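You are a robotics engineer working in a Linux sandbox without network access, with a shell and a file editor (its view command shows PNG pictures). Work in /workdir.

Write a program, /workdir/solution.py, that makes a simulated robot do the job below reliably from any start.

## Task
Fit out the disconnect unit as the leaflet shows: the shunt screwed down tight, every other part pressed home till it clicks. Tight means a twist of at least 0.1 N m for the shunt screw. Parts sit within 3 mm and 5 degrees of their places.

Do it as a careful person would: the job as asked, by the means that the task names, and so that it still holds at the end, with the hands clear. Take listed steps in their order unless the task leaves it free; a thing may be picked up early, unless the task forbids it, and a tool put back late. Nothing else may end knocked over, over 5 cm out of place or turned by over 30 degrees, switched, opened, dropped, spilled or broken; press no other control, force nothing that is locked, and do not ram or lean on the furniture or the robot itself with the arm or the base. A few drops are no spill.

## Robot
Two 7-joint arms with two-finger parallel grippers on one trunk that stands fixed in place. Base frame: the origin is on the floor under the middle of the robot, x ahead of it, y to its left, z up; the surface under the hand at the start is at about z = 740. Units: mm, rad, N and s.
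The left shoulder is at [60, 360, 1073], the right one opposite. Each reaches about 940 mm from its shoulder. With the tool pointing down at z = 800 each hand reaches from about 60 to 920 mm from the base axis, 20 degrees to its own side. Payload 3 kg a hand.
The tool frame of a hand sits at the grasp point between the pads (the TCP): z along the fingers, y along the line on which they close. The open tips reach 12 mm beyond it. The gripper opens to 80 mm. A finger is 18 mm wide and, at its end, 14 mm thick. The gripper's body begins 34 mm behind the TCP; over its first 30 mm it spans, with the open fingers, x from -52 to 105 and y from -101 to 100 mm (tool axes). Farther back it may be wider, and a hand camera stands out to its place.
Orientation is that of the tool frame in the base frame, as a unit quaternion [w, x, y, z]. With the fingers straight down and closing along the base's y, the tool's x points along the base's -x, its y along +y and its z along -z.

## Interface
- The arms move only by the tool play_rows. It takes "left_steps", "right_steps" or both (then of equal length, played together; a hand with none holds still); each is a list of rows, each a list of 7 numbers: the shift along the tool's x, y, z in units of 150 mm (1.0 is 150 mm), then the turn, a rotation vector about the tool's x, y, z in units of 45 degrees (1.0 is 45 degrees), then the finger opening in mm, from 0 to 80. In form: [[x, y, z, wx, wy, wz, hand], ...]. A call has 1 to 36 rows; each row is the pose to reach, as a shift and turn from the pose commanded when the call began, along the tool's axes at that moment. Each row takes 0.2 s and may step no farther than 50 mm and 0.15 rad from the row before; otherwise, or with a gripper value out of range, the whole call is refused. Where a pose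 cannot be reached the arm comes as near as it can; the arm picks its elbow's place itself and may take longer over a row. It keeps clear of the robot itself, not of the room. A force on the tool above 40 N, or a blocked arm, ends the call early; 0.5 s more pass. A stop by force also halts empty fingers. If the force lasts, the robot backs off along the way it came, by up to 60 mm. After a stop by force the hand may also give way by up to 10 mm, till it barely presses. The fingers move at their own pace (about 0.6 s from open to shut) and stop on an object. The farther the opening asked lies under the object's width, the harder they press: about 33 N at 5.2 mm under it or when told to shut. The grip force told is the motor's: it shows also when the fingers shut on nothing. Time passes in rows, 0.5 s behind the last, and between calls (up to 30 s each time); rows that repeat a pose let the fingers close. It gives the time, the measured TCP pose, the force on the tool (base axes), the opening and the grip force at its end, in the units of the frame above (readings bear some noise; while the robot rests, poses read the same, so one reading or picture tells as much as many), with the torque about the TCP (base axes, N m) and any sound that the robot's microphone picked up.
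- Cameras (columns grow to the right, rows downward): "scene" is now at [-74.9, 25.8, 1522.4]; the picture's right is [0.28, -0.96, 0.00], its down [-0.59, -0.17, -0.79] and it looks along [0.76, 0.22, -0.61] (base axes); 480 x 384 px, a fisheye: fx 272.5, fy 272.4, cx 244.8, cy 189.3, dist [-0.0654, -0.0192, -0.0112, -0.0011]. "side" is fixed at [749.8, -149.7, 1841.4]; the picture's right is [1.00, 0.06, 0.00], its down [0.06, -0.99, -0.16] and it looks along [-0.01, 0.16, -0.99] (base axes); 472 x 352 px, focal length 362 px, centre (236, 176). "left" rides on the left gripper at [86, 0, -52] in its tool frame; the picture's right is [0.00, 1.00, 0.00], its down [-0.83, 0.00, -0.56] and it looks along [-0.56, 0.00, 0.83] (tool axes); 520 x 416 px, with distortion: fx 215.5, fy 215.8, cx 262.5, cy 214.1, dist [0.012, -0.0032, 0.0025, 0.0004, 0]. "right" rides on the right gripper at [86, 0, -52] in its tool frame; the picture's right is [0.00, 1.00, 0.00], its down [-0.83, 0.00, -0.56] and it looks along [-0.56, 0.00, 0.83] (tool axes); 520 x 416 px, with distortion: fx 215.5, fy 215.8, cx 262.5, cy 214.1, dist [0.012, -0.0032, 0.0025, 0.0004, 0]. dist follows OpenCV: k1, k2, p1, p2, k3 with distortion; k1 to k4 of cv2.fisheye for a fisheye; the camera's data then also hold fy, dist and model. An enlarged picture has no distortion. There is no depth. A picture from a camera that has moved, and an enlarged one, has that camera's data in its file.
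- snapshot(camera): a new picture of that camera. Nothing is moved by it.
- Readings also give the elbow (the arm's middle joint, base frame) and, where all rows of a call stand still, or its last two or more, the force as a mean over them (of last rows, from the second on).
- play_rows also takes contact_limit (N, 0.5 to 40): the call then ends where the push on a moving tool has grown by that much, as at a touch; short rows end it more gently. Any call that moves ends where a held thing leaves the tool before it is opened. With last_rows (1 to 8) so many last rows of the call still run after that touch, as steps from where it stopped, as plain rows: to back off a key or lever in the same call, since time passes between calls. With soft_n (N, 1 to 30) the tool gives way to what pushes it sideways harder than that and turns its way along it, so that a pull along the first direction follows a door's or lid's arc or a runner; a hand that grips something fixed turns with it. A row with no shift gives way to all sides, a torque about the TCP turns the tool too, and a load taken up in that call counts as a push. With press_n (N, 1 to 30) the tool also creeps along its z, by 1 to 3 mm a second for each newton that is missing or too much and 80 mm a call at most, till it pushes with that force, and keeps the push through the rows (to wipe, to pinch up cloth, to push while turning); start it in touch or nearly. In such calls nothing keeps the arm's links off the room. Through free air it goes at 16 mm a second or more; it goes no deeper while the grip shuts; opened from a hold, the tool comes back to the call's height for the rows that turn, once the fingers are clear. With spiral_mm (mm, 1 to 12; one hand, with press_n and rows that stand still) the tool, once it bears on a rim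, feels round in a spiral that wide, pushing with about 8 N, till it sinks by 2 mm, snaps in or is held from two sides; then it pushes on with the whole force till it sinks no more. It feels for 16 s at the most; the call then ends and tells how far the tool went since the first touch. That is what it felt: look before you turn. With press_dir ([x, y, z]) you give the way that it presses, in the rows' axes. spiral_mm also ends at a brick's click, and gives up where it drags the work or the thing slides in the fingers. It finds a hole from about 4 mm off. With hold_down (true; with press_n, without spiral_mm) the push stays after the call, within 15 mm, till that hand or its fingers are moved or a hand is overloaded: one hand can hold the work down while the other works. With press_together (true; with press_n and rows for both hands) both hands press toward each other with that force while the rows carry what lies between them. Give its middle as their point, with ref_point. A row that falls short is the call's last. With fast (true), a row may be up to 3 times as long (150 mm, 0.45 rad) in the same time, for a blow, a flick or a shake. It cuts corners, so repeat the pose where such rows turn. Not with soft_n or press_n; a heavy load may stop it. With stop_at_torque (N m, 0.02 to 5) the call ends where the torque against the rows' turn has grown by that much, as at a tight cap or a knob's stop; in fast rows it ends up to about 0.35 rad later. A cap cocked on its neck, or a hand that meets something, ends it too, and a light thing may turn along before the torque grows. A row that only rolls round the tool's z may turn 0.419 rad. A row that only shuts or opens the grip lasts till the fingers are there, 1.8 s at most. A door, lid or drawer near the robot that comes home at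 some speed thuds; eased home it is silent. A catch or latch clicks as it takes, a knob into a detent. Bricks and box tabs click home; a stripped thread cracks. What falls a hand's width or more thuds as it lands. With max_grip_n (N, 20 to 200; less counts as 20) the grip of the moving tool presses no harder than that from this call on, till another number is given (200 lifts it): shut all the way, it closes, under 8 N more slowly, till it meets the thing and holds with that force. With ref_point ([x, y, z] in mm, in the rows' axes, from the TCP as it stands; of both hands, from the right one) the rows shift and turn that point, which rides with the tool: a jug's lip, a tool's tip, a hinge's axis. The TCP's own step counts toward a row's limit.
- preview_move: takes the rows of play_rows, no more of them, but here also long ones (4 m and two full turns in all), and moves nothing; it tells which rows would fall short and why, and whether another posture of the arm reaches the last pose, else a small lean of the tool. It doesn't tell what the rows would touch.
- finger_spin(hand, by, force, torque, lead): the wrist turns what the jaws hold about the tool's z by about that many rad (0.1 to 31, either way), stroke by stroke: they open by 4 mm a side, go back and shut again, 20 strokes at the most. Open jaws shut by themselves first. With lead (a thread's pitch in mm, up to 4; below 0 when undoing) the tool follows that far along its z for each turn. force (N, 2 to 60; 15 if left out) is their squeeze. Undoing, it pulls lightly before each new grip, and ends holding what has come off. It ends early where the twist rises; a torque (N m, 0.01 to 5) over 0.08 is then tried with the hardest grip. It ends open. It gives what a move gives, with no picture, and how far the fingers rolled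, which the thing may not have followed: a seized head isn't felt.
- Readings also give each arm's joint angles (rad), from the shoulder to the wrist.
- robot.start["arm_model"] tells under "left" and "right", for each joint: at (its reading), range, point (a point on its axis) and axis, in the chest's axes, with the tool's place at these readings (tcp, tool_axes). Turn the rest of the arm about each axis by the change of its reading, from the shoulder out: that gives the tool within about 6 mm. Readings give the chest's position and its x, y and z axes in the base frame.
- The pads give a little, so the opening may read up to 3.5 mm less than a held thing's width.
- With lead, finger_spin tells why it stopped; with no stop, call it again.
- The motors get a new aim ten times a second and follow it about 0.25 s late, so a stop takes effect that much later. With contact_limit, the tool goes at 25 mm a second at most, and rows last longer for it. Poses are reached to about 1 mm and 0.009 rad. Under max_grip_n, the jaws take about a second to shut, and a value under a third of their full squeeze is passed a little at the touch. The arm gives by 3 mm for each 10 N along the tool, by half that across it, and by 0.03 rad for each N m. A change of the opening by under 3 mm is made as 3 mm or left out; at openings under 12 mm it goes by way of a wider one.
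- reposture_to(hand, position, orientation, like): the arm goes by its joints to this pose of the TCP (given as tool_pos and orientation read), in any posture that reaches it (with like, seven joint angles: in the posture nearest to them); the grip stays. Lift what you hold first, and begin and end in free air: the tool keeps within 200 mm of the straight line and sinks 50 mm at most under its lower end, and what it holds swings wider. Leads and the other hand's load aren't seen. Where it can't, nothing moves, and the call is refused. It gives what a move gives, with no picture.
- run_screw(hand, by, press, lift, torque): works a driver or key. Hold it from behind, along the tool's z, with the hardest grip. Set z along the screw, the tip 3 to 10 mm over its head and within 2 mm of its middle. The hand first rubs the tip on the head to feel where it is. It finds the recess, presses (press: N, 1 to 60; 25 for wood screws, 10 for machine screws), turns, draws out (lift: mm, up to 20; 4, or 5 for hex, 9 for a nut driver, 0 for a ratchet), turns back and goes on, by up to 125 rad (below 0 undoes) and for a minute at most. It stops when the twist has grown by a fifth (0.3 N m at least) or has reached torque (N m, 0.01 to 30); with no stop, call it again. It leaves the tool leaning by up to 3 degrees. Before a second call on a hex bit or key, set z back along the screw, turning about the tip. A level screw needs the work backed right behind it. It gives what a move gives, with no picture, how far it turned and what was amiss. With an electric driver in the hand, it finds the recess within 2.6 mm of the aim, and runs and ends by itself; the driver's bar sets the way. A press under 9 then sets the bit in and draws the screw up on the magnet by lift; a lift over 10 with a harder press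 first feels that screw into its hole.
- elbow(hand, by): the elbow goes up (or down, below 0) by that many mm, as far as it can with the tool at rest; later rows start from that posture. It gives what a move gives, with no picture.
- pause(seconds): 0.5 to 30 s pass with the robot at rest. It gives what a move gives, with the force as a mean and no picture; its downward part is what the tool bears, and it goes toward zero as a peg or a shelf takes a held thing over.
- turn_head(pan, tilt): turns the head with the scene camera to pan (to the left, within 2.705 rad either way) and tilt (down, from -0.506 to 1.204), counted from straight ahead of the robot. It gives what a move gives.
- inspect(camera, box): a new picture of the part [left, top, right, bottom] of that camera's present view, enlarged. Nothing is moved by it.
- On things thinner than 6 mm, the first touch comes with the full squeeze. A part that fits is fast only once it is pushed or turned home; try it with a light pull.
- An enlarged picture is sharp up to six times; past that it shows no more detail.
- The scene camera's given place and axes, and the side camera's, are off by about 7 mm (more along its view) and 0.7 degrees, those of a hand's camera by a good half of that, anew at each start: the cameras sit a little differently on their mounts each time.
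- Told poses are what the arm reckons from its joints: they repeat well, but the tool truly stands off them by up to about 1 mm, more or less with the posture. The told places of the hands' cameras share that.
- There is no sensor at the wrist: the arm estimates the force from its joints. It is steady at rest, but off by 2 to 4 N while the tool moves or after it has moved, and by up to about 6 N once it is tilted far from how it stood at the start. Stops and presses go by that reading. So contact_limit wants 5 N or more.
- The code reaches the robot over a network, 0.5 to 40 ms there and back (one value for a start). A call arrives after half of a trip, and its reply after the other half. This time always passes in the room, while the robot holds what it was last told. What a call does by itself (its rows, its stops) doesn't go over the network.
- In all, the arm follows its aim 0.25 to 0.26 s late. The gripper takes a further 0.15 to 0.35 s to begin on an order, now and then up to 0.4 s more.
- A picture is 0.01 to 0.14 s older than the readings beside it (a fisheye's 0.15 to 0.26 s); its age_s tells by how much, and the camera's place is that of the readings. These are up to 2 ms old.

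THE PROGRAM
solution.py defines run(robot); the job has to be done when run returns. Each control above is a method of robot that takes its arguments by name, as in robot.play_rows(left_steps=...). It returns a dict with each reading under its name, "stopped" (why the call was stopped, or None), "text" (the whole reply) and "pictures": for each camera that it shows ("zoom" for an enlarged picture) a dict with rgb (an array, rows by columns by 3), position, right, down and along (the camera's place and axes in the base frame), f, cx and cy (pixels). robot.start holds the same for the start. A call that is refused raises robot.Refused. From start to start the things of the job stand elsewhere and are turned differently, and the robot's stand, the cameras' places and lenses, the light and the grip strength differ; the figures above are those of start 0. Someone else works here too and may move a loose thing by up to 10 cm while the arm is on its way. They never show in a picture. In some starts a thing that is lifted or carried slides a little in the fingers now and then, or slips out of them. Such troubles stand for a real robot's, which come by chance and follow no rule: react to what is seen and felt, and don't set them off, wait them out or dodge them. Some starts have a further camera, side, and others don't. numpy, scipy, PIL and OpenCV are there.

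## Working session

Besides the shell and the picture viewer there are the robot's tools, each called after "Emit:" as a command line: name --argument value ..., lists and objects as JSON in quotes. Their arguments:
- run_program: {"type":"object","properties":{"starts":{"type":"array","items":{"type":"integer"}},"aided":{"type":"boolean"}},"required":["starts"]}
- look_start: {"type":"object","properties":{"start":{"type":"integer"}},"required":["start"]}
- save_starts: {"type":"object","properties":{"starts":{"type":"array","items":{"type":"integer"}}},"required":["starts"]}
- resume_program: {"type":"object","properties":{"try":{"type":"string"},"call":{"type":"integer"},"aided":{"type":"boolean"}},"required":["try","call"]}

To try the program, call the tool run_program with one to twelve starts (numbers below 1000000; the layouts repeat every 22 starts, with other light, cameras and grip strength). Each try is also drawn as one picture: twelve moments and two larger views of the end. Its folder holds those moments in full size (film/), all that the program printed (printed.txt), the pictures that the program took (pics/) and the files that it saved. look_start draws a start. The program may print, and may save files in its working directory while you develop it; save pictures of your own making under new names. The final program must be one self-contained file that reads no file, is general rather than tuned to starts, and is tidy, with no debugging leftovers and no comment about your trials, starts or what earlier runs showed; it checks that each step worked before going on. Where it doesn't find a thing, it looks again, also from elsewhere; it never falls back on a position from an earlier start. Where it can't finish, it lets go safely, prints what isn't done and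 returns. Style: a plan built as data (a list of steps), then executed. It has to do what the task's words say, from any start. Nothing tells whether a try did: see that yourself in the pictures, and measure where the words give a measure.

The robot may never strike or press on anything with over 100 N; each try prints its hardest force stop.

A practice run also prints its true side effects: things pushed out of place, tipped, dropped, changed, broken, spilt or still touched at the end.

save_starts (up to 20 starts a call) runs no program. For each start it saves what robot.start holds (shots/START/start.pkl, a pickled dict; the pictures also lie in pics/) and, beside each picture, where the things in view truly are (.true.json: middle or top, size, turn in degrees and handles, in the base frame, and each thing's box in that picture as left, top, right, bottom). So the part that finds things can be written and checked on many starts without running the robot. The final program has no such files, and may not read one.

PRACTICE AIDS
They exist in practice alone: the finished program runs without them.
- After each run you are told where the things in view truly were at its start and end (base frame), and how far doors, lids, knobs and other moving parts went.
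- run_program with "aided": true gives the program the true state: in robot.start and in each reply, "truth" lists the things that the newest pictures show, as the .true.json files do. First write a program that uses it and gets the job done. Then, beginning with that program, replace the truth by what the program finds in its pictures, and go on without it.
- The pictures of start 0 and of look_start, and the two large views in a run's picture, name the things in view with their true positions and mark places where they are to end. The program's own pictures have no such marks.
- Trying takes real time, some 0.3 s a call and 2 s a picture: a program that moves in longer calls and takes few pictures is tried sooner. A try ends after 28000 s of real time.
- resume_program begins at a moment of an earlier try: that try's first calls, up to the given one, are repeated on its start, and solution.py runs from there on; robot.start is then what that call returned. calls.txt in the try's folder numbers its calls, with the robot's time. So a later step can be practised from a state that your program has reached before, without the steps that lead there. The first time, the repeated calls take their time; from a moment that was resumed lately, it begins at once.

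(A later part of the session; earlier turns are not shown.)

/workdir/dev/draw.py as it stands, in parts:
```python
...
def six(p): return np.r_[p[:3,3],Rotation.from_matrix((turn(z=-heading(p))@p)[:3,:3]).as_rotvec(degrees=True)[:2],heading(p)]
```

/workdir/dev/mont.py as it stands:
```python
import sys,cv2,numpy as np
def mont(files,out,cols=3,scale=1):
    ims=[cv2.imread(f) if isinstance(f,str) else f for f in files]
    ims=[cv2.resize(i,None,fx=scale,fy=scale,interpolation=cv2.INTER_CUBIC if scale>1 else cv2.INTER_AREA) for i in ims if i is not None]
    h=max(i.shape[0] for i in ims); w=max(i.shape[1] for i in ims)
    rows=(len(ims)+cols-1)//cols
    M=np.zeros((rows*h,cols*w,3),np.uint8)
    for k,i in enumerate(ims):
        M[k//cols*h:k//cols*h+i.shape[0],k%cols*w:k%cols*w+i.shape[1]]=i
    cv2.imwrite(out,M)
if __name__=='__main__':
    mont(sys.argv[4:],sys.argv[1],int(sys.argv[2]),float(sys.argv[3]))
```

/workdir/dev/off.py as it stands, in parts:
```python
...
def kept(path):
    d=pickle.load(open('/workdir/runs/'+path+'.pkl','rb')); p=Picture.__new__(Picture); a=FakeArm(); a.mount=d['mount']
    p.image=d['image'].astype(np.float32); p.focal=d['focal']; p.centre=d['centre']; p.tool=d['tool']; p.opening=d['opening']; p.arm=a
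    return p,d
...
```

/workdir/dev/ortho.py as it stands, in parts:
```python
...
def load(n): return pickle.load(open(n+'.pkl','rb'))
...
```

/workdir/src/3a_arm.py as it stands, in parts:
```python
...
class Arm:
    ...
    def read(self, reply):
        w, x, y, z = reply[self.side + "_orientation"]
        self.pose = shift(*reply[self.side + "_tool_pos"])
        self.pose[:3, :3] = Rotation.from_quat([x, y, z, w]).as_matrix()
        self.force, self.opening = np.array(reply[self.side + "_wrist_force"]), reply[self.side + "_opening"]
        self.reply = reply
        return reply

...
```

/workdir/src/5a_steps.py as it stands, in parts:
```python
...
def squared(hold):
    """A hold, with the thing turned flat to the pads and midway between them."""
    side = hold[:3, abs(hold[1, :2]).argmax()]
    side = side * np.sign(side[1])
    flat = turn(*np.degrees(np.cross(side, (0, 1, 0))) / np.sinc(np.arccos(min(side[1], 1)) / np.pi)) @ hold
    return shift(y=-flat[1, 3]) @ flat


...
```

```bash
cd /workdir; cat dev/off.py dev/o37.py dev/o36.py dev/t7.py dev/ds.sh dev/rs.sh dev/tr.sh dev/draw.py dev/snap.py; ls runs | tail -30
```

```text
# offline helpers: loads the built source, fake arms, drawing
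import sys,glob,pickle,time,json
sys.path.insert(0,'/workdir/dev')
from mont import mont
src=''.join(open(f).read() for f in sorted(glob.glob('/workdir/src/[0-9]*.py')))
exec(compile(src,'solution','exec'),globals())
exec(open('/workdir/dev/draw.py').read(),globals())
class FakeArm: pass
def oldpic(name,arm):
    p=pickle.load(open('/workdir/runs/006_start1/'+name+'.pkl','rb')); arm.opening=p['open']; arm.pose=shift(*p['tp']); arm.pose[:3,:3]=p['tR']
    return Picture(p,arm)
def startarm(s,side):
    class R: pass
    r=R(); r.start=pickle.load(open(f'/workdir/shots/{s}/start.pkl','rb')); return Arm(r,side)
def gathered(s):
    d=pickle.load(open(glob.glob(f'/workdir/runs/0[01][09]_start{s}/data.pkl')[0],'rb'))
    class R: pass
    r=R(); r.start=d['start']; arms={x:Arm(r,x) for x in ('right','left')}; pics={}
    for a in arms.values(): a.told_mount[:3,3]=86,0,-52
    for n,p in d.items():
        if n!='start':
            a=arms['right' if n.startswith('right') else 'left']; a.opening=p['open']; a.pose=camera_pose(p)@inv(a.told_mount); pics[n]=Picture(p,a); pics[n].raw=p['rgb'][:,:,::-1]
    return arms,pics,d['start']
def kept(path):
    d=pickle.load(open('/workdir/runs/'+path+'.pkl','rb')); p=Picture.__new__(Picture); a=FakeArm(); a.mount=d['mount']
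    p.image=d['image'].astype(np.float32); p.focal=d['focal']; p.centre=d['centre']; p.tool=d['tool']; p.opening=d['opening']; p.arm=a
    return p,d
def log(*a,**k): pass
class Refused(Exception): pass
def state(path):
    st=pickle.load(open('/workdir/runs/'+path+'.pkl','rb')); b=Bench.__new__(Bench); st.pop('n'); arms=st.pop('arms'); b.__dict__.update(st); b.__dict__.setdefault('handled',{}); b.handled=b.handled if isinstance(b.handled,dict) else {n:b.poses.get(n,np.eye(4)) for n in b.handled}; b.__dict__.setdefault('fallen',set()); b.arms={}
    for s,d in arms.items():
        a=Arm.__new__(Arm); a.__dict__.update(d); b.arms[s]=a
    return b
exec(open('/workdir/dev/off.py').read())
for r,ss in (('031_start203',('0','1','2')),('036_start203',('0','t1','1','2','t6','t8')),('036_start204',('0','1','4','t5','8','t9','t10','t13')),('034_start202',('1','4','7','8','10','15'))):
    for s in ss:
        try: b=state(r+'/state_'+s)
        except Exception as e: continue
        print(r,s,*[str(np.round(a.reply[a.side+'_joint angles'],1))+str(np.round(a.pose[:3,3])) for a in b.arms.values()])
exec(open('/workdir/dev/off.py').read())
def trial(run,st,name,k):
    b=state(run+'/state_'+st); p,d=kept(run+'/'+k); b.poses[name]=d['pose']; b.fallen.add(name)
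    for a in b.arms.values(): a.held=None
    seats={s.arguments[0]:s.arguments[1] for s in PLAN if s.action in (lay_in,press_home)}
    seat=b.poses['unit']@seats[name]; t=time.time()
    wanted=functools.cache(lambda arm: b.suited(arm,name,[seat],grasps_of(name)[::3]))
    arm,g=plan_grasp(b,name,wanted,seat)
    print(name,[len(wanted(a)) for a in b.arms.values()],end=' ')
    if not g: print('NONE',round(time.time()-t)); return
    print(arm.side,'tool',six(d['pose']@inv(g.hold)).round(),'grip',six(inv(g.hold)).round(),g.width,round(g.cost,1),round(time.time()-t))
    if abs(g.hold[2,2])>0.8 and g.hold[2,2]<0: return
    taker=b.other(arm); beside=functools.partial(crowding,g)
    h=choose(name,wanted(taker),beside) or choose(name,pinches_of(name),beside,passing(name,wanted(arm)))
    if not h: print('   no pass'); return
    M=meetings((arm,taker),(g.hold,h.hold))[0]
    print('   ->',six(inv(h.hold)).round(),round(h.cost,1),'fingers',(M@inv(g.hold))[:3,2],(M@inv(h.hold))[:3,2],round(time.time()-t))
if __name__=='__main__':
    b=state('035_start202/state_1')
    print([round(a.slack(a.facing((x,y*a.sign,740),away,-yaw*a.sign,tilt))) for a in b.arms.values() for (x,y),away,yaw,tilt in LOOKOUTS])
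    for st,name,k in (('3','screw 2','k026'),('10','orange relay','k118'),('11','blue fuse','k127'),('12','red fuse','k144'),('14','service plug','k168')):
        trial('035_start202',st,name,k)
def run(robot):
    robot=spy(robot,False); b=load_state(robot,'/workdir/runs/031_start202/state_1.pkl')
    L,R=b.arms['left'],b.arms['right']
    b.park(L); b.park(R)
    A=shift(660,0,950)@pointing(-90,-90)
    B=shift(660,0,965)@pointing(180,0)
    L.jaws=27.;R.jaws=20.
    for arm,g in ((L,[A]),(L,[shift(660,0,950)@pointing(-90,-150)]),(L,[shift(1160,0,950)@pointing(-90,0)])):
        r=robot.preview_move(left_steps=[arm.row(p) for p in arm.through(g,60)][:36]); print({k:v for k,v in r.items() if k not in('pictures',)})
    L.move(A)
    B=shift(660,0,965)@pointing(90,0)
    r=robot.preview_move(right_steps=[R.row(p) for p in R.through([raised(B,120),B],60)][:36]); print(r['text'])
    R.move(raised(B,120)); R.move(raised(B,30)); print(R.feel_to(B,12),R.reply['text'])
    robot.snapshot(camera='scene')
    R.move(raised(B,120))
#!/bin/bash
# ds.sh RUN [PATTERN]: drop summary
grep -E "^(${2:-DROPPED|fallen|pass |meeting|TROUBLE|TOOK [0-9]{3}|drag})" /workdir/runs/$1/trace.txt | grep -v "dropped for practice" | sed -E 's/array\(//g; s/np.float64//; s/([0-9]\.[0-9]{2})[0-9]+/\1/g; s/ +/ /g; s/\[ /[/g; s/ at \[.*\]//; s/; the commanded.*one//' | python3 -c "
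import sys,re
last=''
for l in sys.stdin:
    l=re.sub(r'(\[[^\]]*\])',lambda m:re.sub(r'-?\d+\.\d*',lambda n:('%.1f' if l.startswith('meeting') else '%.0f')%float(n.group()),m.group()).replace(' ,','').replace(',',''),l.strip())
    if l.startswith('fallen') and l[:-4]==last[:-4]: continue
    last=l; print(l[:150])
"
#!/bin/bash
# rs.sh RUNNUMBER: troubles, slides, drags, weak fits of each start
for r in /workdir/runs/$1_start*; do python3 - $r <<'PY'
import sys,re
r=sys.argv[1]; out=[]; step=''
for l in open(r+'/trace.txt'):
    if l.startswith('=='): step=l[3:].strip()
    m=re.match(r'in hand (.*?) \[(.*?)\] ([\d.]+) (k\d+)',l)
    if m:
        v=[float(x) for x in m.group(2).split()]
        if max(abs(v[0]),abs(v[2]))>2.2 or abs(v[4])>6 or float(m.group(3))<.62: out.append('%s(%.1f,%.1f,%.0f|%s %s)'%(m.group(1),v[0],v[2],v[4],m.group(3),m.group(4)))
    m=re.match(r'measured (.*?) \[(.*?)\] ([\d.]+) (k\d+)',l)
    if m and float(m.group(3))<.66: out.append('meas %s %s %s'%(m.group(1),m.group(3),m.group(4)))
    if l.startswith('drag'): out.append('DRAG')
    if l.startswith('TROUBLE'): out.append('\n   '+re.sub(r'; the commanded.*one| at \[.*\]','',l.strip())[:150]+' <'+step[:28]+'>')
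    if 'heard' in l and not re.search(r'heard: (snap|click)(, (snap|click))*\s*(/|$)',l): out.append('HEARD'+l.split('heard')[1][:40].strip()+l[:9])
print(r.split('_')[-1],' '.join(out)[:1100])
PY
done
#!/bin/bash
# tr.sh RUN PATTERN [N] [W] [all]: lines of the trace from the first match on (call lines only with all)
f=/workdir/runs/$1/trace.txt
ex="^  \[|^unit|^STATE|^spot"; [ -n "$5" ] && ex="^unit|^STATE|^spot"
awk -v p="$2" '$0~p{on=1} on' $f | grep -v -E "$ex" | sed -E 's/ +/ /g; s/\[ /[/g; s/play_rows //; s/stops so far[^/]*//; s/the force on the tool changed.*/touch/; s/; the commanded.*//' | cut -c1-${4:-140} | head -${3:-20}

np.set_printoptions(precision=2,suppress=True,linewidth=170)
def drawn(sight,pose,img=None,k=2,view=None):
    p=sight.picture
    if img is None: img=cv2.resize(np.clip(p.image,0,255).astype(np.uint8)[:,:,::-1],None,fx=k,fy=k,interpolation=cv2.INTER_CUBIC)
    img=np.ascontiguousarray(img)
    line=outline(sight,inv(p.camera)@pose if view is None else view)
    for q in line.pixels: cv2.circle(img,tuple(int(round(v*8)) for v in (q+.5)*k-.5),8,(255,0,255),-1,cv2.LINE_AA,3)
    return img
def six(p): return np.r_[p[:3,3],Rotation.from_matrix((turn(z=-heading(p))@p)[:3,:3]).as_rotvec(degrees=True)[:2],heading(p)]


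def snap(arm,name,points=None,margin=10):
    p=arm.look(points,margin); cv2.imwrite(name+'.png',np.clip(p.image,0,255).astype(np.uint8)[:,:,::-1])
    pickle.dump(dict(image=np.clip(p.image+.5,0,255).astype(np.uint8),focal=p.focal,centre=p.centre,tool=p.tool,opening=p.opening,mount=arm.mount,side=arm.side,pose=p.tool@arm.hold if arm.held else None),open(name+'.pkl','wb'))

def truth(r,*keys):
    out=[]
    for t in r.get('truth',[]) if isinstance(r.get('truth'),list) else r.get('truth',{}).get('things',[]):
        if any(k in t['name'] for k in keys): out.append({k:v for k,v in t.items() if k not in('box','size','handles')})
    return out

NT=[0]
def on_trouble(bench):
    import traceback,sys
    NT[0]+=1; e=sys.exc_info()[1]
    log('TROUBLE',NT[0],e,'at',[f.name for f in traceback.extract_tb(e.__traceback__)][1:],'call',SPY.n)
    save_state(bench,'t%d'%NT[0])
027_start131
028_start115
029_start111
029_start115
029_start124
029_start125
029_start130
030_start124
030_start125
030_start133
030_start147
030_start155
031_start200
031_start201
031_start202
031_start203
031_start204
031_start205
031_start206
031_start207
031_start208
031_start209
031_start210
031_start212
032_start202
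033_start202
034_start202
035_start202
036_start203
036_start204
```

```bash
cd /workdir && python3 dev/o37.py; python3 - <<'E'
import pickle
d=pickle.load(open('/workdir/shots/0/start.pkl','rb'))
import numpy as np
for s in ('left','right'):
    m=d['arm_model'][s]; print(s,{k:(np.round(v,2).tolist() if k!='x' else v) for k,v in m.items()})
print([k for k in d])
E
```

```text
031_start203 0 [ 0.2 -0.6 -0.3  2.5 -0.2  1.1 -1.6][ 440.  420. 1090.] [ 0.6  0.8 -0.2  1.5  0.   0.7  0.4][745. -48. 869.]
031_start203 1 [ 0.   1.2  0.9  1.1 -1.1  1.1  1. ][741. -49. 872.] [ 0.1 -0.5 -0.3  2.5 -0.1  1.1 -1.6][ 440. -420. 1090.]
031_start203 2 [-1.9  1.2  2.1  2.4 -0.9  1.6 -0.9][ 440.  420. 1090.] [ 0.2  0.9  0.4  1.3 -0.3  1.  -2.6][733. -55. 852.]
036_start203 0 [ 0.2 -0.6 -0.3  2.5 -0.2  1.1 -1.6][ 440.  420. 1090.] [ 0.6  0.8 -0.2  1.5  0.   0.7  0.4][744. -48. 870.]
036_start203 t1 [ 2.9 -1.7 -1.6  1.5 -2.2  1.4 -1.9][732. -40. 871.] [ 0.1 -0.5 -0.3  2.5 -0.1  1.1 -1.6][ 440. -420. 1090.]
036_start203 1 [ 2.9 -1.7 -1.6  1.5 -2.2  1.4 -1.9][732. -40. 871.] [ 0.1 -0.5 -0.3  2.5 -0.1  1.1 -1.6][ 440. -420. 1090.]
036_start203 2 [ 1.4 -1.4 -1.   2.4 -1.   1.8 -0.8][ 441.  420. 1090.] [ 0.2  0.9  0.2  1.3 -0.2  1.  -2.6][734. -55. 852.]
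036_start203 t6 [ 2.8 -1.3 -1.8  1.3 -0.2  1.2  0.6][666. -65. 991.] [-0.8 -0.6  0.5  2.5  0.3  1.2 -2. ][ 440. -420. 1091.]
036_start203 t8 [ 1.   0.8 -0.5  1.4  0.4  1.1  1.4][666. -31. 912.] [-1.4  0.9  1.8  2.2  2.6 -0.6 -3.6][ 496. -261. 1024.]
036_start204 0 [ 0.1 -0.5 -0.2  2.5 -0.1  1.1 -1.6][ 439.  420. 1090.] [ 0.6  0.8 -0.2  1.5  0.   0.7  0.4][747. -50. 870.]
036_start204 1 [ 0.7  1.  -0.3  1.2  0.2  0.8  0.5][744. -51. 871.] [ 0.1 -0.5 -0.3  2.5 -0.2  1.1 -1.6][ 440. -420. 1090.]
036_start204 4 [ 0.6  0.9 -0.2  1.3  0.7  0.9 -1.5][732. -24. 854.] [ 0.2 -0.6 -0.3  2.5 -0.2  1.1 -1.6][ 440. -419. 1089.]
036_start204 t5 [ 0.4 -0.6 -0.5  2.5 -0.3  1.2 -1.5][ 440.  420. 1090.] [ 0.5  0.9  0.1  1.2 -0.2  1.1 -0.7][692.  14. 839.]
036_start204 8 [ 0.9 -0.9 -0.9  2.5 -0.6  1.4 -1.2][ 440.  420. 1090.] [ 0.5  0.9  0.2  1.4 -0.2  1.  -0.2][609.  79. 818.]
036_start204 t9 [ 2.8 -1.1 -2.2  1.6 -1.3  0.8  0.9][742.  86. 840.] [-0.2 -0.5  0.   2.5  0.   1.1 -1.7][ 440. -420. 1090.]
036_start204 t10 [ 2.9 -1.6 -1.6  1.2 -1.7  1.9 -0.3][707. 110. 829.] [-0.2 -0.5  0.   2.5  0.   1.1 -1.7][ 440. -420. 1090.]
036_start204 t13 [ 2.9 -1.7 -1.5  1.2 -1.8  1.5  0.9][773.  52. 843.] [-0.2 -0.5  0.   2.5  0.   1.1 -1.7][ 440. -420. 1090.]
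034_start202 1 [ 0.8  1.  -0.3  1.2  0.2  0.8  0.5][743. -49. 872.] [ 0.2 -0.6 -0.3  2.5 -0.2  1.1 -1.6][ 440. -420. 1090.]
034_start202 4 [ 0.4 -0.6 -0.5  2.5 -0.3  1.2 -1.5][ 439.  420. 1090.] [ 0.5  0.9 -0.   1.3 -0.   1.  -1.1][733. -30. 853.]
034_start202 7 [-0.  -0.5 -0.1  2.5 -0.1  1.1 -1.7][ 440.  420. 1090.] [ 0.1  0.9 -0.2  1.   0.1  0.8 -0. ][ 911. -336.  997.]
034_start202 8 [-0.  -0.5 -0.1  2.5 -0.1  1.1 -1.7][ 440.  420. 1090.] [ 0.2  1.1  0.3  1.  -0.1  1.  -1.2][807. -76. 848.]
034_start202 10 [ 0.5  1.1  0.   1.  -0.2  0.8 -2.5][800.  -8. 857.] [-0.2 -0.5  0.1  2.5  0.   1.1 -1.8][ 440. -420. 1091.]
034_start202 15 [-0.  -0.5 -0.1  2.5 -0.1  1.1 -1.7][ 439.  420. 1090.] [ 0.1  0.8  0.2  1.3 -0.2  1.  -2.7][ 768. -133.  893.]Traceback (most recent call last):
  File "<stdin>", line 5, in <module>
    return _wrapfunc(a, 'round', decimals=decimals, out=out)
    return _wrapit(obj, method, *args, **kwds)
    result = getattr(arr, method)(*args, **kwds)
numpy._core._exceptions._UFuncOutputCastingError: Cannot cast ufunc 'multiply' output from dtype('float64') to dtype('bool') with casting rule 'same_kind'
```

```bash
cd /workdir && grep -n -E "TROUBLE|short|^==" runs/036_start203/trace.txt | cut -c1-330 | head -50; grep -n -B6 "TROUBLE 8" runs/036_start203/trace.txt | cut -c1-420; python3 - <<'E'
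import pickle
d=pickle.load(open('/workdir/shots/0/start.pkl','rb'))
import numpy as np
m=d['arm_model']['left']; print(m)
E
```

```text
1:== look over the right side
39:== look over the left side
103:  [60] 63.4 play_rows l  p[733.5, -38.8, 870.6] F[0.1, -0.5, -0.2] o30.4 g0.0 left hand out of reach, approached as far as the arm can: row 15 (row 15: joint 1 at its end (1 is at the shoulder); short by 13.0 mm and 0.017 rad)
104:  [61] 64.1 play_rows l  p[733.5, -38.8, 871.1] F[0.0, -0.1, -0.1] o30.4 g0.1 left hand out of reach, approached as far as the arm can: row 1 (row 1: joint 1 at its end (1 is at the shoulder); short by 12.0 mm and 0.017 rad)
105:  [62] 64.8 play_rows l  p[732.4, -39.7, 871.1] F[-0.5, -0.6, -0.3] o30.4 g0.0 left hand out of reach, approached as far as the arm can: row 1 (row 1: joint 1, 2 at its end (1 is at the shoulder); short by 12.0 mm and 0.017 rad)
106:TROUBLE 1 the left arm fell short of its goal at ['survey', 'calibrate', 'travel', 'move'] call 62
110:== look over the left side
111:  [65] 67.7 play_rows l  p[732.5, -39.6, 871.1] F[-0.3, -0.6, -0.2] o30.4 g0.0 left hand out of reach, approached as far as the arm can: row 1 (row 1: joint 1, 2 at its end (1 is at the shoulder); short by 12.0 mm and 0.017 rad)
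112:  [66] 68.4 play_rows l  p[732.5, -39.6, 871.1] F[-0.3, -0.4, -0.3] o30.4 g0.1 left hand out of reach, approached as far as the arm can: row 1 (row 1: joint 1, 2 at its end (1 is at the shoulder); short by 12.0 mm and 0.017 rad)
113:  [67] 69.1 play_rows l  p[732.5, -39.7, 871.1] F[-0.3, -0.7, -0.2] o30.4 g0.0 left hand out of reach, approached as far as the arm can: row 1 (row 1: joint 1, 2 at its end (1 is at the shoulder); short by 12.0 mm and 0.017 rad)
114:TROUBLE 2 the left arm fell short of its goal at ['survey', 'calibrate', 'travel', 'move'] call 67
118:== look over the left side
119:  [70] 72.1 play_rows l  p[732.5, -39.6, 871.1] F[-0.4, -0.5, -0.2] o30.4 g0.0 left hand out of reach, approached as far as the arm can: row 1 (row 1: joint 1, 2 at its end (1 is at the shoulder); short by 12.0 mm and 0.017 rad)
120:  [71] 72.8 play_rows l  p[732.5, -39.7, 871.1] F[-0.5, -0.6, -0.3] o30.4 g0.0 left hand out of reach, approached as far as the arm can: row 1 (row 1: joint 1, 2 at its end (1 is at the shoulder); short by 12.0 mm and 0.017 rad)
121:  [72] 73.5 play_rows l  p[732.5, -39.7, 871.1] F[-0.3, -0.5, -0.3] o30.4 g0.0 left hand out of reach, approached as far as the arm can: row 1 (row 1: joint 1, 2 at its end (1 is at the shoulder); short by 12.0 mm and 0.017 rad)
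122:TROUBLE 3 the left arm fell short of its goal at ['survey', 'calibrate', 'travel', 'move'] call 72
126:== put back what is held
129:== lay the shunt in its nest
153:TROUBLE 4 dropped for practice at ['lay_in', 'fetch', 'look_in_hand'] call 95
157:== lay the shunt in its nest
195:== stand the first screw in the shunt
222:== stand the second screw in the shunt
237:TROUBLE 5 dropped for practice at ['lay_in', 'fetch', 'look_in_hand'] call 164
241:== stand the second screw in the shunt
264:preview right [ 662.84  -41.18 1013.44  -46.83  -39.23  -34.38] right hand would fall short: row 19, 20, 21, 22, 23, 24, 25 (row 19: joint 2, 7 at its end (1 is at the shoulder); short by 1.0 mm and 0.541 rad; another posture of the arm reaches the last pose)
282:preview left [ 656.22  -27.26  993.09    1.24 -168.28  178.26] left hand would fall short: row 9, 10, 11, 12, 13, 14, 20, 21, 22, 23 (row 9: joint 1 at its end (1 is at the shoulder); short by 2.0 mm and 0.209 rad; another posture of the arm reaches the last pose)
283:preview left [ 657.06  -26.38  973.09    1.24 -168.28  163.26] left hand would fall short: row 9, 10, 11, 12, 13, 14, 15, 16, 19, 20, 21, 22, 23, 24 (row 9: joint 1 at its end (1 is at the shoulder); short by 2.0 mm and 0.244 rad; another posture of the arm reaches the last pose)
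284:preview left [ 658.09  -25.74  953.09    1.24 -168.28  148.26] left hand would fall short: row 8, 9, 10, 11, 12, 13, 14, 15, 16, 17, 19, 20, 21, 22, 23, 24, 25 (row 8: joint 1 at its end (1 is at the shoulder); short by 1.0 mm and 0.087 rad; another posture of the arm reaches the last pose)
285:preview left [ 654.11  -23.61  970.84    6.94 -153.83  174.88] left hand would fall short: row 8, 9, 10, 11, 12, 13, 14, 15, 16, 22, 23, 24 (row 8: joint 1 at its end (1 is at the shoulder); short by 1.0 mm and 0.105 rad; another posture of the arm reaches the last pose)
286:preview left [ 655.96  -22.3   950.84    6.94 -153.83  159.88] left hand would fall short: row 8, 9, 10, 11, 12, 13, 14, 15, 16, 17, 19, 20, 23, 24, 25 (row 8: joint 1 at its end (1 is at the shoulder); short by 2.0 mm and 0.122 rad; another posture of the arm reaches the last pose)
287:preview left [ 652.82  -25.43  970.99    3.09 -148.37  163.26] left hand would fall short: row 8, 9, 10, 11, 12, 13, 14, 15, 16, 17, 18, 19, 20, 21, 22, 23, 24 (row 8: joint 1 at its end (1 is at the shoulder); short by 1.0 mm and 0.14 rad; another posture of the arm reaches the last pose)
288:preview left [ 651.88  -27.45  970.99    3.09 -148.37  178.26] left hand would fall short: row 8, 9, 10, 11, 12, 13, 14, 15, 16, 17, 18, 19, 20, 21, 22, 23 (row 8: joint 1 at its end (1 is at the shoulder); short by 1.0 mm and 0.122 rad; another posture of the arm reaches the last pose)
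289:preview left [ 664.26  -28.09  933.09    1.24 -168.28   58.26] left hand would fall short: row 13, 14, 15 (row 13: joint 1 at its end (1 is at the shoulder); short by 5.0 mm and 0.105 rad; another posture of the arm reaches the last pose)
290:preview left [ 664.61  -29.26  933.09    1.24 -168.28   43.26] left hand would fall short: row 10, 11, 12, 13 (row 10: joint 1 at its end (1 is at the shoulder); short by 6.0 mm and 0.122 rad; another posture of the arm reaches the last pose)
291:preview left [ 663.62  -27.06  933.09    1.24 -168.28   73.26] left hand would fall short: row 15, 16, 17 (row 15: joint 1, 7 at its end (1 is at the shoulder); short by 4.0 mm and 0.105 rad; another posture of the arm reaches the last pose)
292:preview left [ 658.09  -21.52  910.84    6.94 -153.83  144.88] left hand would fall short: row 8, 9, 10, 11, 12, 13, 14, 15, 16, 17, 18, 19, 20, 24, 25, 26 (row 8: joint 1 at its end (1 is at the shoulder); short by 3.0 mm and 0.157 rad; another posture of the arm reaches the last pose)
293:preview left [ 654.25  -23.73  970.99    3.09 -148.37  148.26] left hand would fall short: row 8, 9, 10, 11, 12, 13, 14, 15, 16, 17, 18, 19, 20, 21, 23, 24, 25 (row 8: joint 1 at its end (1 is at the shoulder); short by 1.0 mm and 0.157 rad; another posture of the arm reaches the last pose)
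294:TROUBLE 6 the screw 2 can't be passed to the right hand at ['lay_in', 'fetch', 'pass_on'] call 216
298:== stand the second screw in the shunt
301:preview left [ 661.16  -27.27  912.85   -0.03 -171.65   21.92] left hand would fall short: row 9, 10 (row 9: joint 1 at its end (1 is at the shoulder); short by 10.0 mm and 0.122 rad; another posture of the arm reaches the last pose)
304:  [223] 391.2 play_rows l  p[660.1, -25.3, 912.7] F[1.3, -0.2, 1.0] o9.6 g32.3 left hand out of reach, approached as far as the arm can: row 1 (row 1: joint 1 at its end (1 is at the shoulder); short by 4.0 mm and 0.0 rad)
315:  [234] 405.4 play_rows l  p[663.4, -21.4, 934.4] F[0.2, -0.6, 1.1] o18.6 g0.1 left hand out of reach, approached as far as the arm can: row 3 (row 3: joint 1 at its end (1 is at the shoulder); short by 11.0 mm and 0.0 rad)
320:preview right [658.84 -30.32 887.87   0.    86.3   14.96] right hand would fall short: row 5, 6, 7, 8 (row 5: joint 5, 7 at its end (1 is at the shoulder); short by 1.0 mm and 0.087 rad; another posture of the arm reaches the last pose)
321:preview right [658.8  -30.01 887.87   0.    86.3   -0.04] right hand would fall short: row 5, 6, 7, 8, 9, 10 (row 5: joint 5, 7 at its end (1 is at the shoulder); short by 2.0 mm and 0.122 rad; another posture of the arm reaches the last pose)
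335:  [253] 431.8 play_rows r  p[564.4, -86.1, 954.8] F[0.2, 1.1, 0.0] o12.4 g0.1 right hand out of reach, approached as far as the arm can: row 4 (row 4: joint 5, 7 at its end (1 is at the shoulder); short by 25.0 mm and 0.017 rad)
336:  [254] 434.7 play_rows r  p[499.0, -260.5, 1023.8] F[-0.9, -0.8, -1.6] o12.4 g0.1 right hand out of reach, approached as far as the arm can: row 12 (row 12: joint 6, 7 at its end (1 is at the shoulder); short by 19.0 mm and 0.105 rad)
337:  [255] 435.4 play_rows r  p[497.8, -260.7, 1023.7] F[-0.5, -0.8, -1.8] o12.4 g0.1 right hand out of reach, approached as far as the arm can: row 1 (row 1: joint 6, 7 at its end (1 is at the shoulder); short by 18.0 mm and 0.087 rad)
338:TROUBLE 7 the right arm fell short of its goal at ['lay_in', 'fetch', 'pass_on', 'park', 'travel', 'move'] call 255
342:== put back what is held
343:  [258] 438.4 play_rows r  p[497.8, -261.7, 1024.0] F[-0.1, -0.2, -2.3] o12.4 g0.1 right hand out of reach, approached as far as the arm can: row 1 (row 1: joint 6, 7 at its end (1 is at the shoulder); short by 18.0 mm and 0.087 rad)
340-  [256] 436.5 play_rows l  p[665.8, -31.0, 912.2] F[-0.7, 0.5, 0.2] o9.6 g31.9 
341-  [257] 437.6 play_rows r  p[497.9, -260.8, 1023.7] F[-0.5, -0.7, -1.8] o12.4 g0.0 
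342-== put back what is held
343-  [258] 438.4 play_rows r  p[497.8, -261.7, 1024.0] F[-0.1, -0.2, -2.3] o12.4 g0.1 right hand out of reach, approached as far as the arm can: row 1 (row 1: joint 6, 7 at its end (1 is at the shoulder); short by 18.0 mm and 0.087 rad)
344-  [259] 439.1 play_rows r  p[496.8, -261.7, 1023.7] F[0.1, 0.0, -2.7] o12.4 g0.0 right hand out of reach, approached as far as the arm can: row 1 (row 1: joint 6, 7 at its end (1 is at the shoulder); short by 18.0 mm and 0.087 rad)
345-  [260] 439.8 play_rows r  p[495.7, -261.4, 1023.8] F[0.4, 0.8, -2.7] o12.4 g0.1 right hand out of reach, approached as far as the arm can: row 1 (row 1: joint 6, 7 at its end (1 is at the shoulder); short by 18.0 mm and 0.087 rad)
346:TROUBLE 8 the right arm fell short of its goal at ['empty_hands', 'use', 'park', 'travel', 'move'] call 260
{'at': [0.21153, 0.18832, 0.09111, 1.76104, -0.0185, 1.19328, 0.30892], 'range': [[-2.86234, 2.86234], [-1.72788, 1.72788], [-2.86234, 2.86234], [0.10472, 3.03687], [-2.86234, 2.86234], [-0.57596, 3.12414], [-3.64774, 2.07694]], 'point': [[60.0, 360.0, 0.0], [60.0, 360.0, 0.0], [117.8, 347.6, 310.4], [195.2, 323.3, 295.0], [564.8, 207.4, 230.1], [564.8, 207.4, 230.1], [648.6, 180.8, 123.1]], 'axis': [[0.0, 0.0, -1.0], [0.2099, 0.9777, 0.0], [-0.183, 0.0393, -0.9823], [0.2965, 0.9549, -0.017], [-0.8858, 0.2816, 0.3688], [0.3031, 0.953, 0.0002], [0.0002, -0.0003, 1.0]], 'slides': [False, False, False, False, False, False, False], 'tcp': [648.6, 180.8, 23.1], 'tool_axes': [[-1.0, -0.001, 0.0002], [-0.001, 1.0, 0.0003], [-0.0002, 0.0003, -1.0]]}
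```

```bash
cd /workdir && sed -n 298,334p runs/036_start203/trace.txt | cut -c1-250; python3 dev/mont.py view/m.png 2 0.7 runs/036_start203/k0{29,30,31,32}.jpg
```

```text
== stand the second screw in the shunt
in hand screw 2 [ -1.3   -1.71   0.54  -4.98   4.42 -22.48] 0.74 k033
pass screw 2 left [  -3.57   -2.75   11.71   -0.03 -171.65  156.92] (array([  1.93,  -0.52, -14.  ,  -0.  ,  90.  , 165.  ]), 6, np.float64(4.718018892711721))
preview left [ 661.16  -27.27  912.85   -0.03 -171.65   21.92] left hand would fall short: row 9, 10 (row 9: joint 1 at its end (1 is at the shoulder); short by 10.0 mm and 0.122 rad; another posture of the arm reaches the last pose)
preview left [ 660.41  -27.06  912.85   -0.03 -171.65   36.92] every row is in reach
  [222] 390.5 play_rows l  p[660.1, -25.3, 912.7] F[1.4, -0.1, 0.9] o9.6 g32.1 
  [223] 391.2 play_rows l  p[660.1, -25.3, 912.7] F[1.3, -0.2, 1.0] o9.6 g32.3 left hand out of reach, approached as far as the arm can: row 1 (row 1: joint 1 at its end (1 is at the shoulder); short by 4.0 mm and 0.0 rad)
  [224] 391.9 play_rows l  p[660.3, -25.2, 912.6] F[1.5, -0.2, 0.3] o9.6 g31.4 
in hand screw 2 [-0.33 -0.66 -0.03 -1.61  3.58 -8.06] 0.95 k034
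preview right [659.13 -31.6  886.97   2.51  92.92  52.8 ] every row is in reach
  [227] 397.5 play_rows r  p[593.3, -118.7, 892.2] F[-0.6, 0.3, -0.1] o15.6 g0.1 
  [228] 398.6 play_rows r  p[632.5, -67.2, 889.6] F[-1.8, 1.7, -0.6] o15.6 g0.0 
meeting right screw 2 [-0.3  -4.53  1.98 -1.47 -2.12 -0.16] 0.9 k035
  [230] 399.6 play_rows r  p[633.6, -57.1, 892.9] F[-1.5, 1.4, -1.7] o15.6 g0.0 
  [231] 401.9 play_rows r {'contact_limit': 10} p[655.2, -30.6, 889.7] F[-0.2, 0.7, 0.6] o15.6 g0.2 
  [232] 403.2 play_rows r  p[654.9, -30.5, 889.8] F[-1.4, 1.7, 0.4] o3.2 g31.9 
  [233] 404.3 play_rows l  p[660.6, -25.1, 912.7] F[0.7, 0.5, 0.4] o18.6 g0.1 
  [234] 405.4 play_rows l  p[663.4, -21.4, 934.4] F[0.2, -0.6, 1.1] o18.6 g0.1 left hand out of reach, approached as far as the arm can: row 3 (row 3: joint 1 at its end (1 is at the shoulder); short by 11.0 mm and 0.0 rad)
  [235] 409.9 play_rows l  p[427.3, 413.9, 1000.9] F[0.5, 0.2, 0.1] o18.6 g0.0 
  [236] 411.2 play_rows l  p[440.2, 419.8, 1090.2] F[0.2, -0.1, -0.8] o18.6 g0.1 
in hand screw 2 [-0.05  0.01  0.01 -0.04  3.49 -0.  ] 1.0 k036
pass screw 2 right [  2.4    0.01 -13.76   0.    86.3  179.96] (array([   0. ,    0. ,   10.5,    0. ,  180. , -150. ]), 11, np.float64(3.43872002707434))
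preview right [658.84 -30.32 887.87   0.    86.3   14.96] right hand would fall short: row 5, 6, 7, 8 (row 5: joint 5, 7 at its end (1 is at the shoulder); short by 1.0 mm and 0.087 rad; another posture of the arm reaches the last pose)
preview right [658.8  -30.01 887.87   0.    86.3   -0.04] right hand would fall short: row 5, 6, 7, 8, 9, 10 (row 5: joint 5, 7 at its end (1 is at the shoulder); short by 2.0 mm and 0.122 rad; another posture of the arm reaches the last pose)
preview right [658.97 -30.6  887.87   0.    86.3   29.96] every row is in reach
  [241] 413.7 play_rows r  p[659.0, -30.3, 887.9] F[0.1, 0.4, 0.3] o3.4 g32.1 
in hand screw 2 [-0.06  0.03 -0.07 -0.04  0.47 -0.  ] 1.0 k037
preview left [ 661.28  -29.04  912.2     0.   -179.53   60.11] every row is in reach
  [244] 419.8 play_rows l  p[664.8, -27.7, 1021.7] F[0.7, 0.5, 0.9] o18.6 g0.0 
  [245] 420.5 play_rows l  p[662.4, -28.9, 1023.1] F[0.2, -0.3, -0.5] o18.6 g0.1 
  [246] 421.6 play_rows l  p[661.7, -29.1, 957.6] F[0.2, -0.6, 1.0] o18.6 g0.0 
meeting left screw 2 [-3.05  3.44 -0.93 -0.18 -0.81 -0.05] 0.95 k038
  [248] 422.6 play_rows l  p[666.4, -30.9, 947.1] F[-0.1, 0.3, -0.2] o18.6 g0.0 
  [249] 424.9 play_rows l {'contact_limit': 10} p[665.7, -31.0, 911.4] F[0.6, -0.6, 0.3] o18.6 g0.0 
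  [250] 426.2 play_rows l  p[664.8, -30.7, 911.5] F[-3.2, 2.1, 1.0] o9.6 g32.6 
  [251] 427.9 play_rows r  p[661.3, -32.1, 887.8] F[0.5, 0.8, 0.2] o12.4 g0.0 
  [252] 430.4 play_rows r  p[564.3, -85.6, 881.5] F[0.8, 0.9, -0.1] o12.4 g0.1 
```

View /workdir/view/m.png

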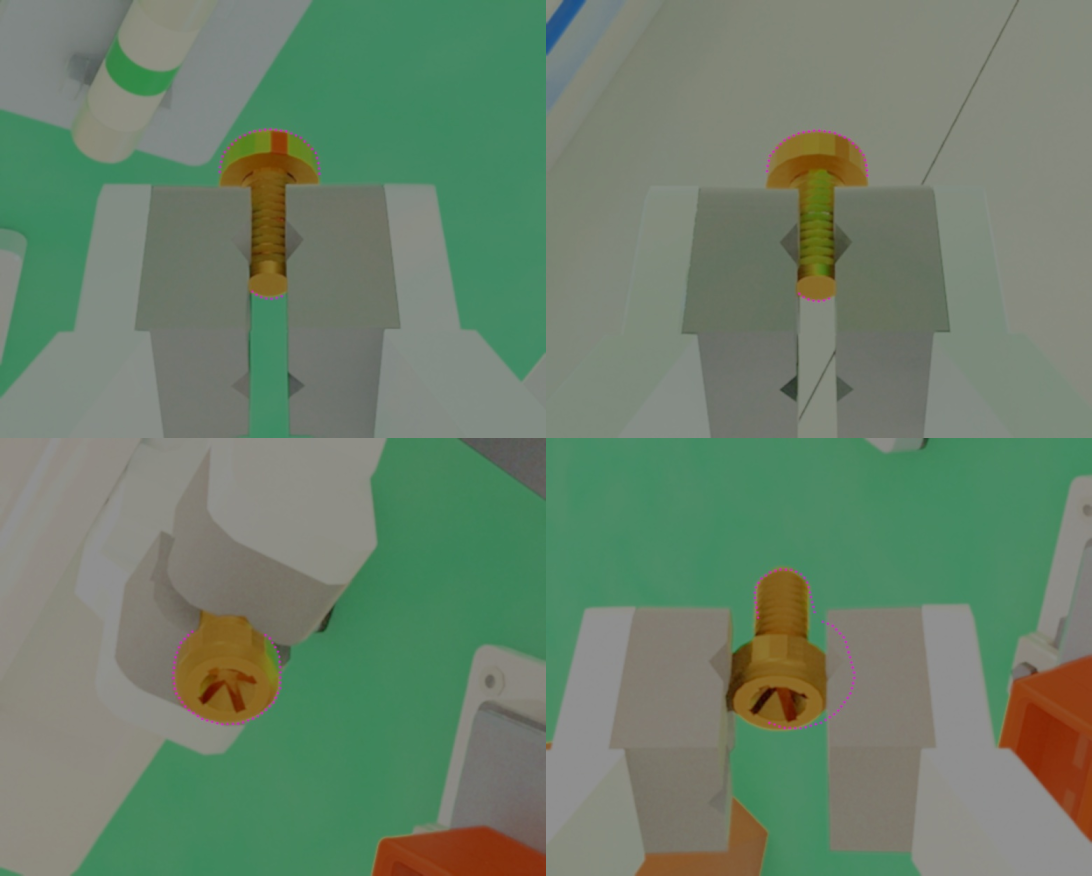

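```bash
cd /workdir && sed -n 255,281p runs/036_start203/trace.txt | cut -c1-200; cat > dev/o38.py <<'E'
exec(open('/workdir/dev/off.py').read())
p,d=kept('036_start203/k032'); print(six(inv(p.tool)@d['pose']), p.opening)
print(inv(p.tool)@d['pose'])
p1,d1=kept('036_start203/k031'); print(inv(p.tool)@d1['pose']); print(squared(inv(p.tool)@d1['pose']))
E
python3 dev/o38.py
```

```text
seen screw 2 [-0.04 -0.58 -0.47  0.46 -0.27 -0.09] tool [ 674.39 -351.26  783.11    0.    178.85  106.14] 6
  [181] 297.7 play_rows r  p[674.8, -351.2, 808.6] F[-0.6, 1.5, 1.1] o15.6 g0.1 
  [182] 299.6 play_rows r {'contact_limit': 10} p[674.8, -351.1, 782.9] F[-1.3, -0.6, 0.1] o15.6 g0.1 
  [183] 300.9 play_rows r  p[674.9, -351.1, 782.9] F[-1.3, -0.7, 0.1] o3.6 g32.2 
  [184] 302.0 play_rows r  p[674.8, -351.5, 799.9] F[-0.4, 0.5, -0.9] o3.6 g32.0 
  [185] 302.9 play_rows r  p[674.5, -351.5, 829.6] F[-1.3, 1.3, 0.7] o3.6 g31.8 
  [186] 304.1 play_rows r  p[674.5, -351.5, 860.1] F[-0.8, -1.3, -1.2] o3.6 g31.8 
in hand screw 2 [ 0.15 -0.18  0.23  0.91  0.4  -0.  ] 1.0 k029
pass screw 2 right [  -0.09    0.33  -16.03   -0.49   -0.76 -134.81] (array([  0. ,  -0. ,  10.5,  -0. , 180. , 165. ]), 11, np.float64(2.0833887631664147))
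preview right [ 662.84  -41.18 1013.44  -46.83  -39.23  -34.38] right hand would fall short: row 19, 20, 21, 22, 23, 24, 25 (row 19: joint 2, 7 at its end (1 is at the shoulder); short by 1.0 mm and 0
preview right [654.35 -40.05 973.44  -0.45  59.24  60.19] every row is in reach
  [190] 310.1 play_rows r  p[654.5, -41.1, 974.6] F[-1.4, 1.1, -0.9] o3.6 g31.4 
in hand screw 2 [ 0.03 -0.11  0.05 -0.06 -0.23  0.  ] 1.0 k030
preview left [ 665.94  -21.21  988.03  -21.02 -129.97   17.47] every row is in reach
  [193] 315.6 play_rows l  p[713.7, 59.6, 1044.2] F[-2.0, 1.7, 1.1] o20.4 g0.0 
  [194] 316.7 play_rows l  p[685.6, 12.3, 1010.8] F[-1.8, 3.0, 1.4] o20.4 g0.1 
meeting left screw 2 [ 1.25  4.27 -0.82 -0.9   0.62 -0.02] 0.98 k031
  [196] 317.7 play_rows l  p[681.1, 0.1, 1009.2] F[-0.2, 1.9, 1.5] o20.4 g0.1 
  [197] 320.0 play_rows l {'contact_limit': 10} p[666.3, -24.9, 990.4] F[-1.1, 3.0, 0.9] o20.4 g0.1 
  [198] 321.1 play_rows l  p[666.4, -24.0, 989.6] F[-1.3, 4.8, 0.7] o9.6 g32.4 
  [199] 322.4 play_rows r  p[654.1, -41.1, 974.5] F[-0.7, 0.5, -1.5] o12.6 g0.1 
  [200] 324.9 play_rows r  p[608.4, -122.7, 918.1] F[0.1, 3.5, -0.2] o12.6 g0.0 
  [201] 329.9 play_rows r  p[438.5, -420.4, 1088.7] F[-1.2, 1.3, -1.3] o12.6 g0.0 
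  [202] 330.6 play_rows r  p[440.3, -420.1, 1090.6] F[-1.3, 1.3, -1.2] o12.6 g0.1 
  [203] 331.8 play_rows l  p[666.1, -64.9, 990.9] F[-0.7, 1.5, -0.2] o9.6 g32.4 
in hand screw 2 [  2.59  -0.99   1.19   8.66 -11.31  -0.91] 0.5 k032
pass screw 2 left [  -4.12   -0.5    10.96    1.24 -168.28  178.26] (array([  3.45,  -5.97, -15.22,  -0.  ,  80.  , 120.  ]), 6, np.float64(5.190294458515401))
[   1.92   -2.24   11.34   -1.25 -168.4   179.95] 9.6
[[ 0.98 -0.    0.19  1.92]
 [-0.03 -0.99  0.15 -2.24]
 [ 0.19 -0.15 -0.97 11.34]
 [ 0.    0.    0.    1.  ]]
[[  0.97  -0.26  -0.     8.6 ]
 [ -0.26  -0.97  -0.    25.71]
 [ -0.     0.    -1.   -19.19]
 [  0.     0.     0.     1.  ]]
[[  1.    -0.    -0.     1.64]
 [  0.    -1.     0.     0.  ]
 [ -0.     0.    -1.   -19.14]
 [  0.     0.     0.     1.  ]]
```

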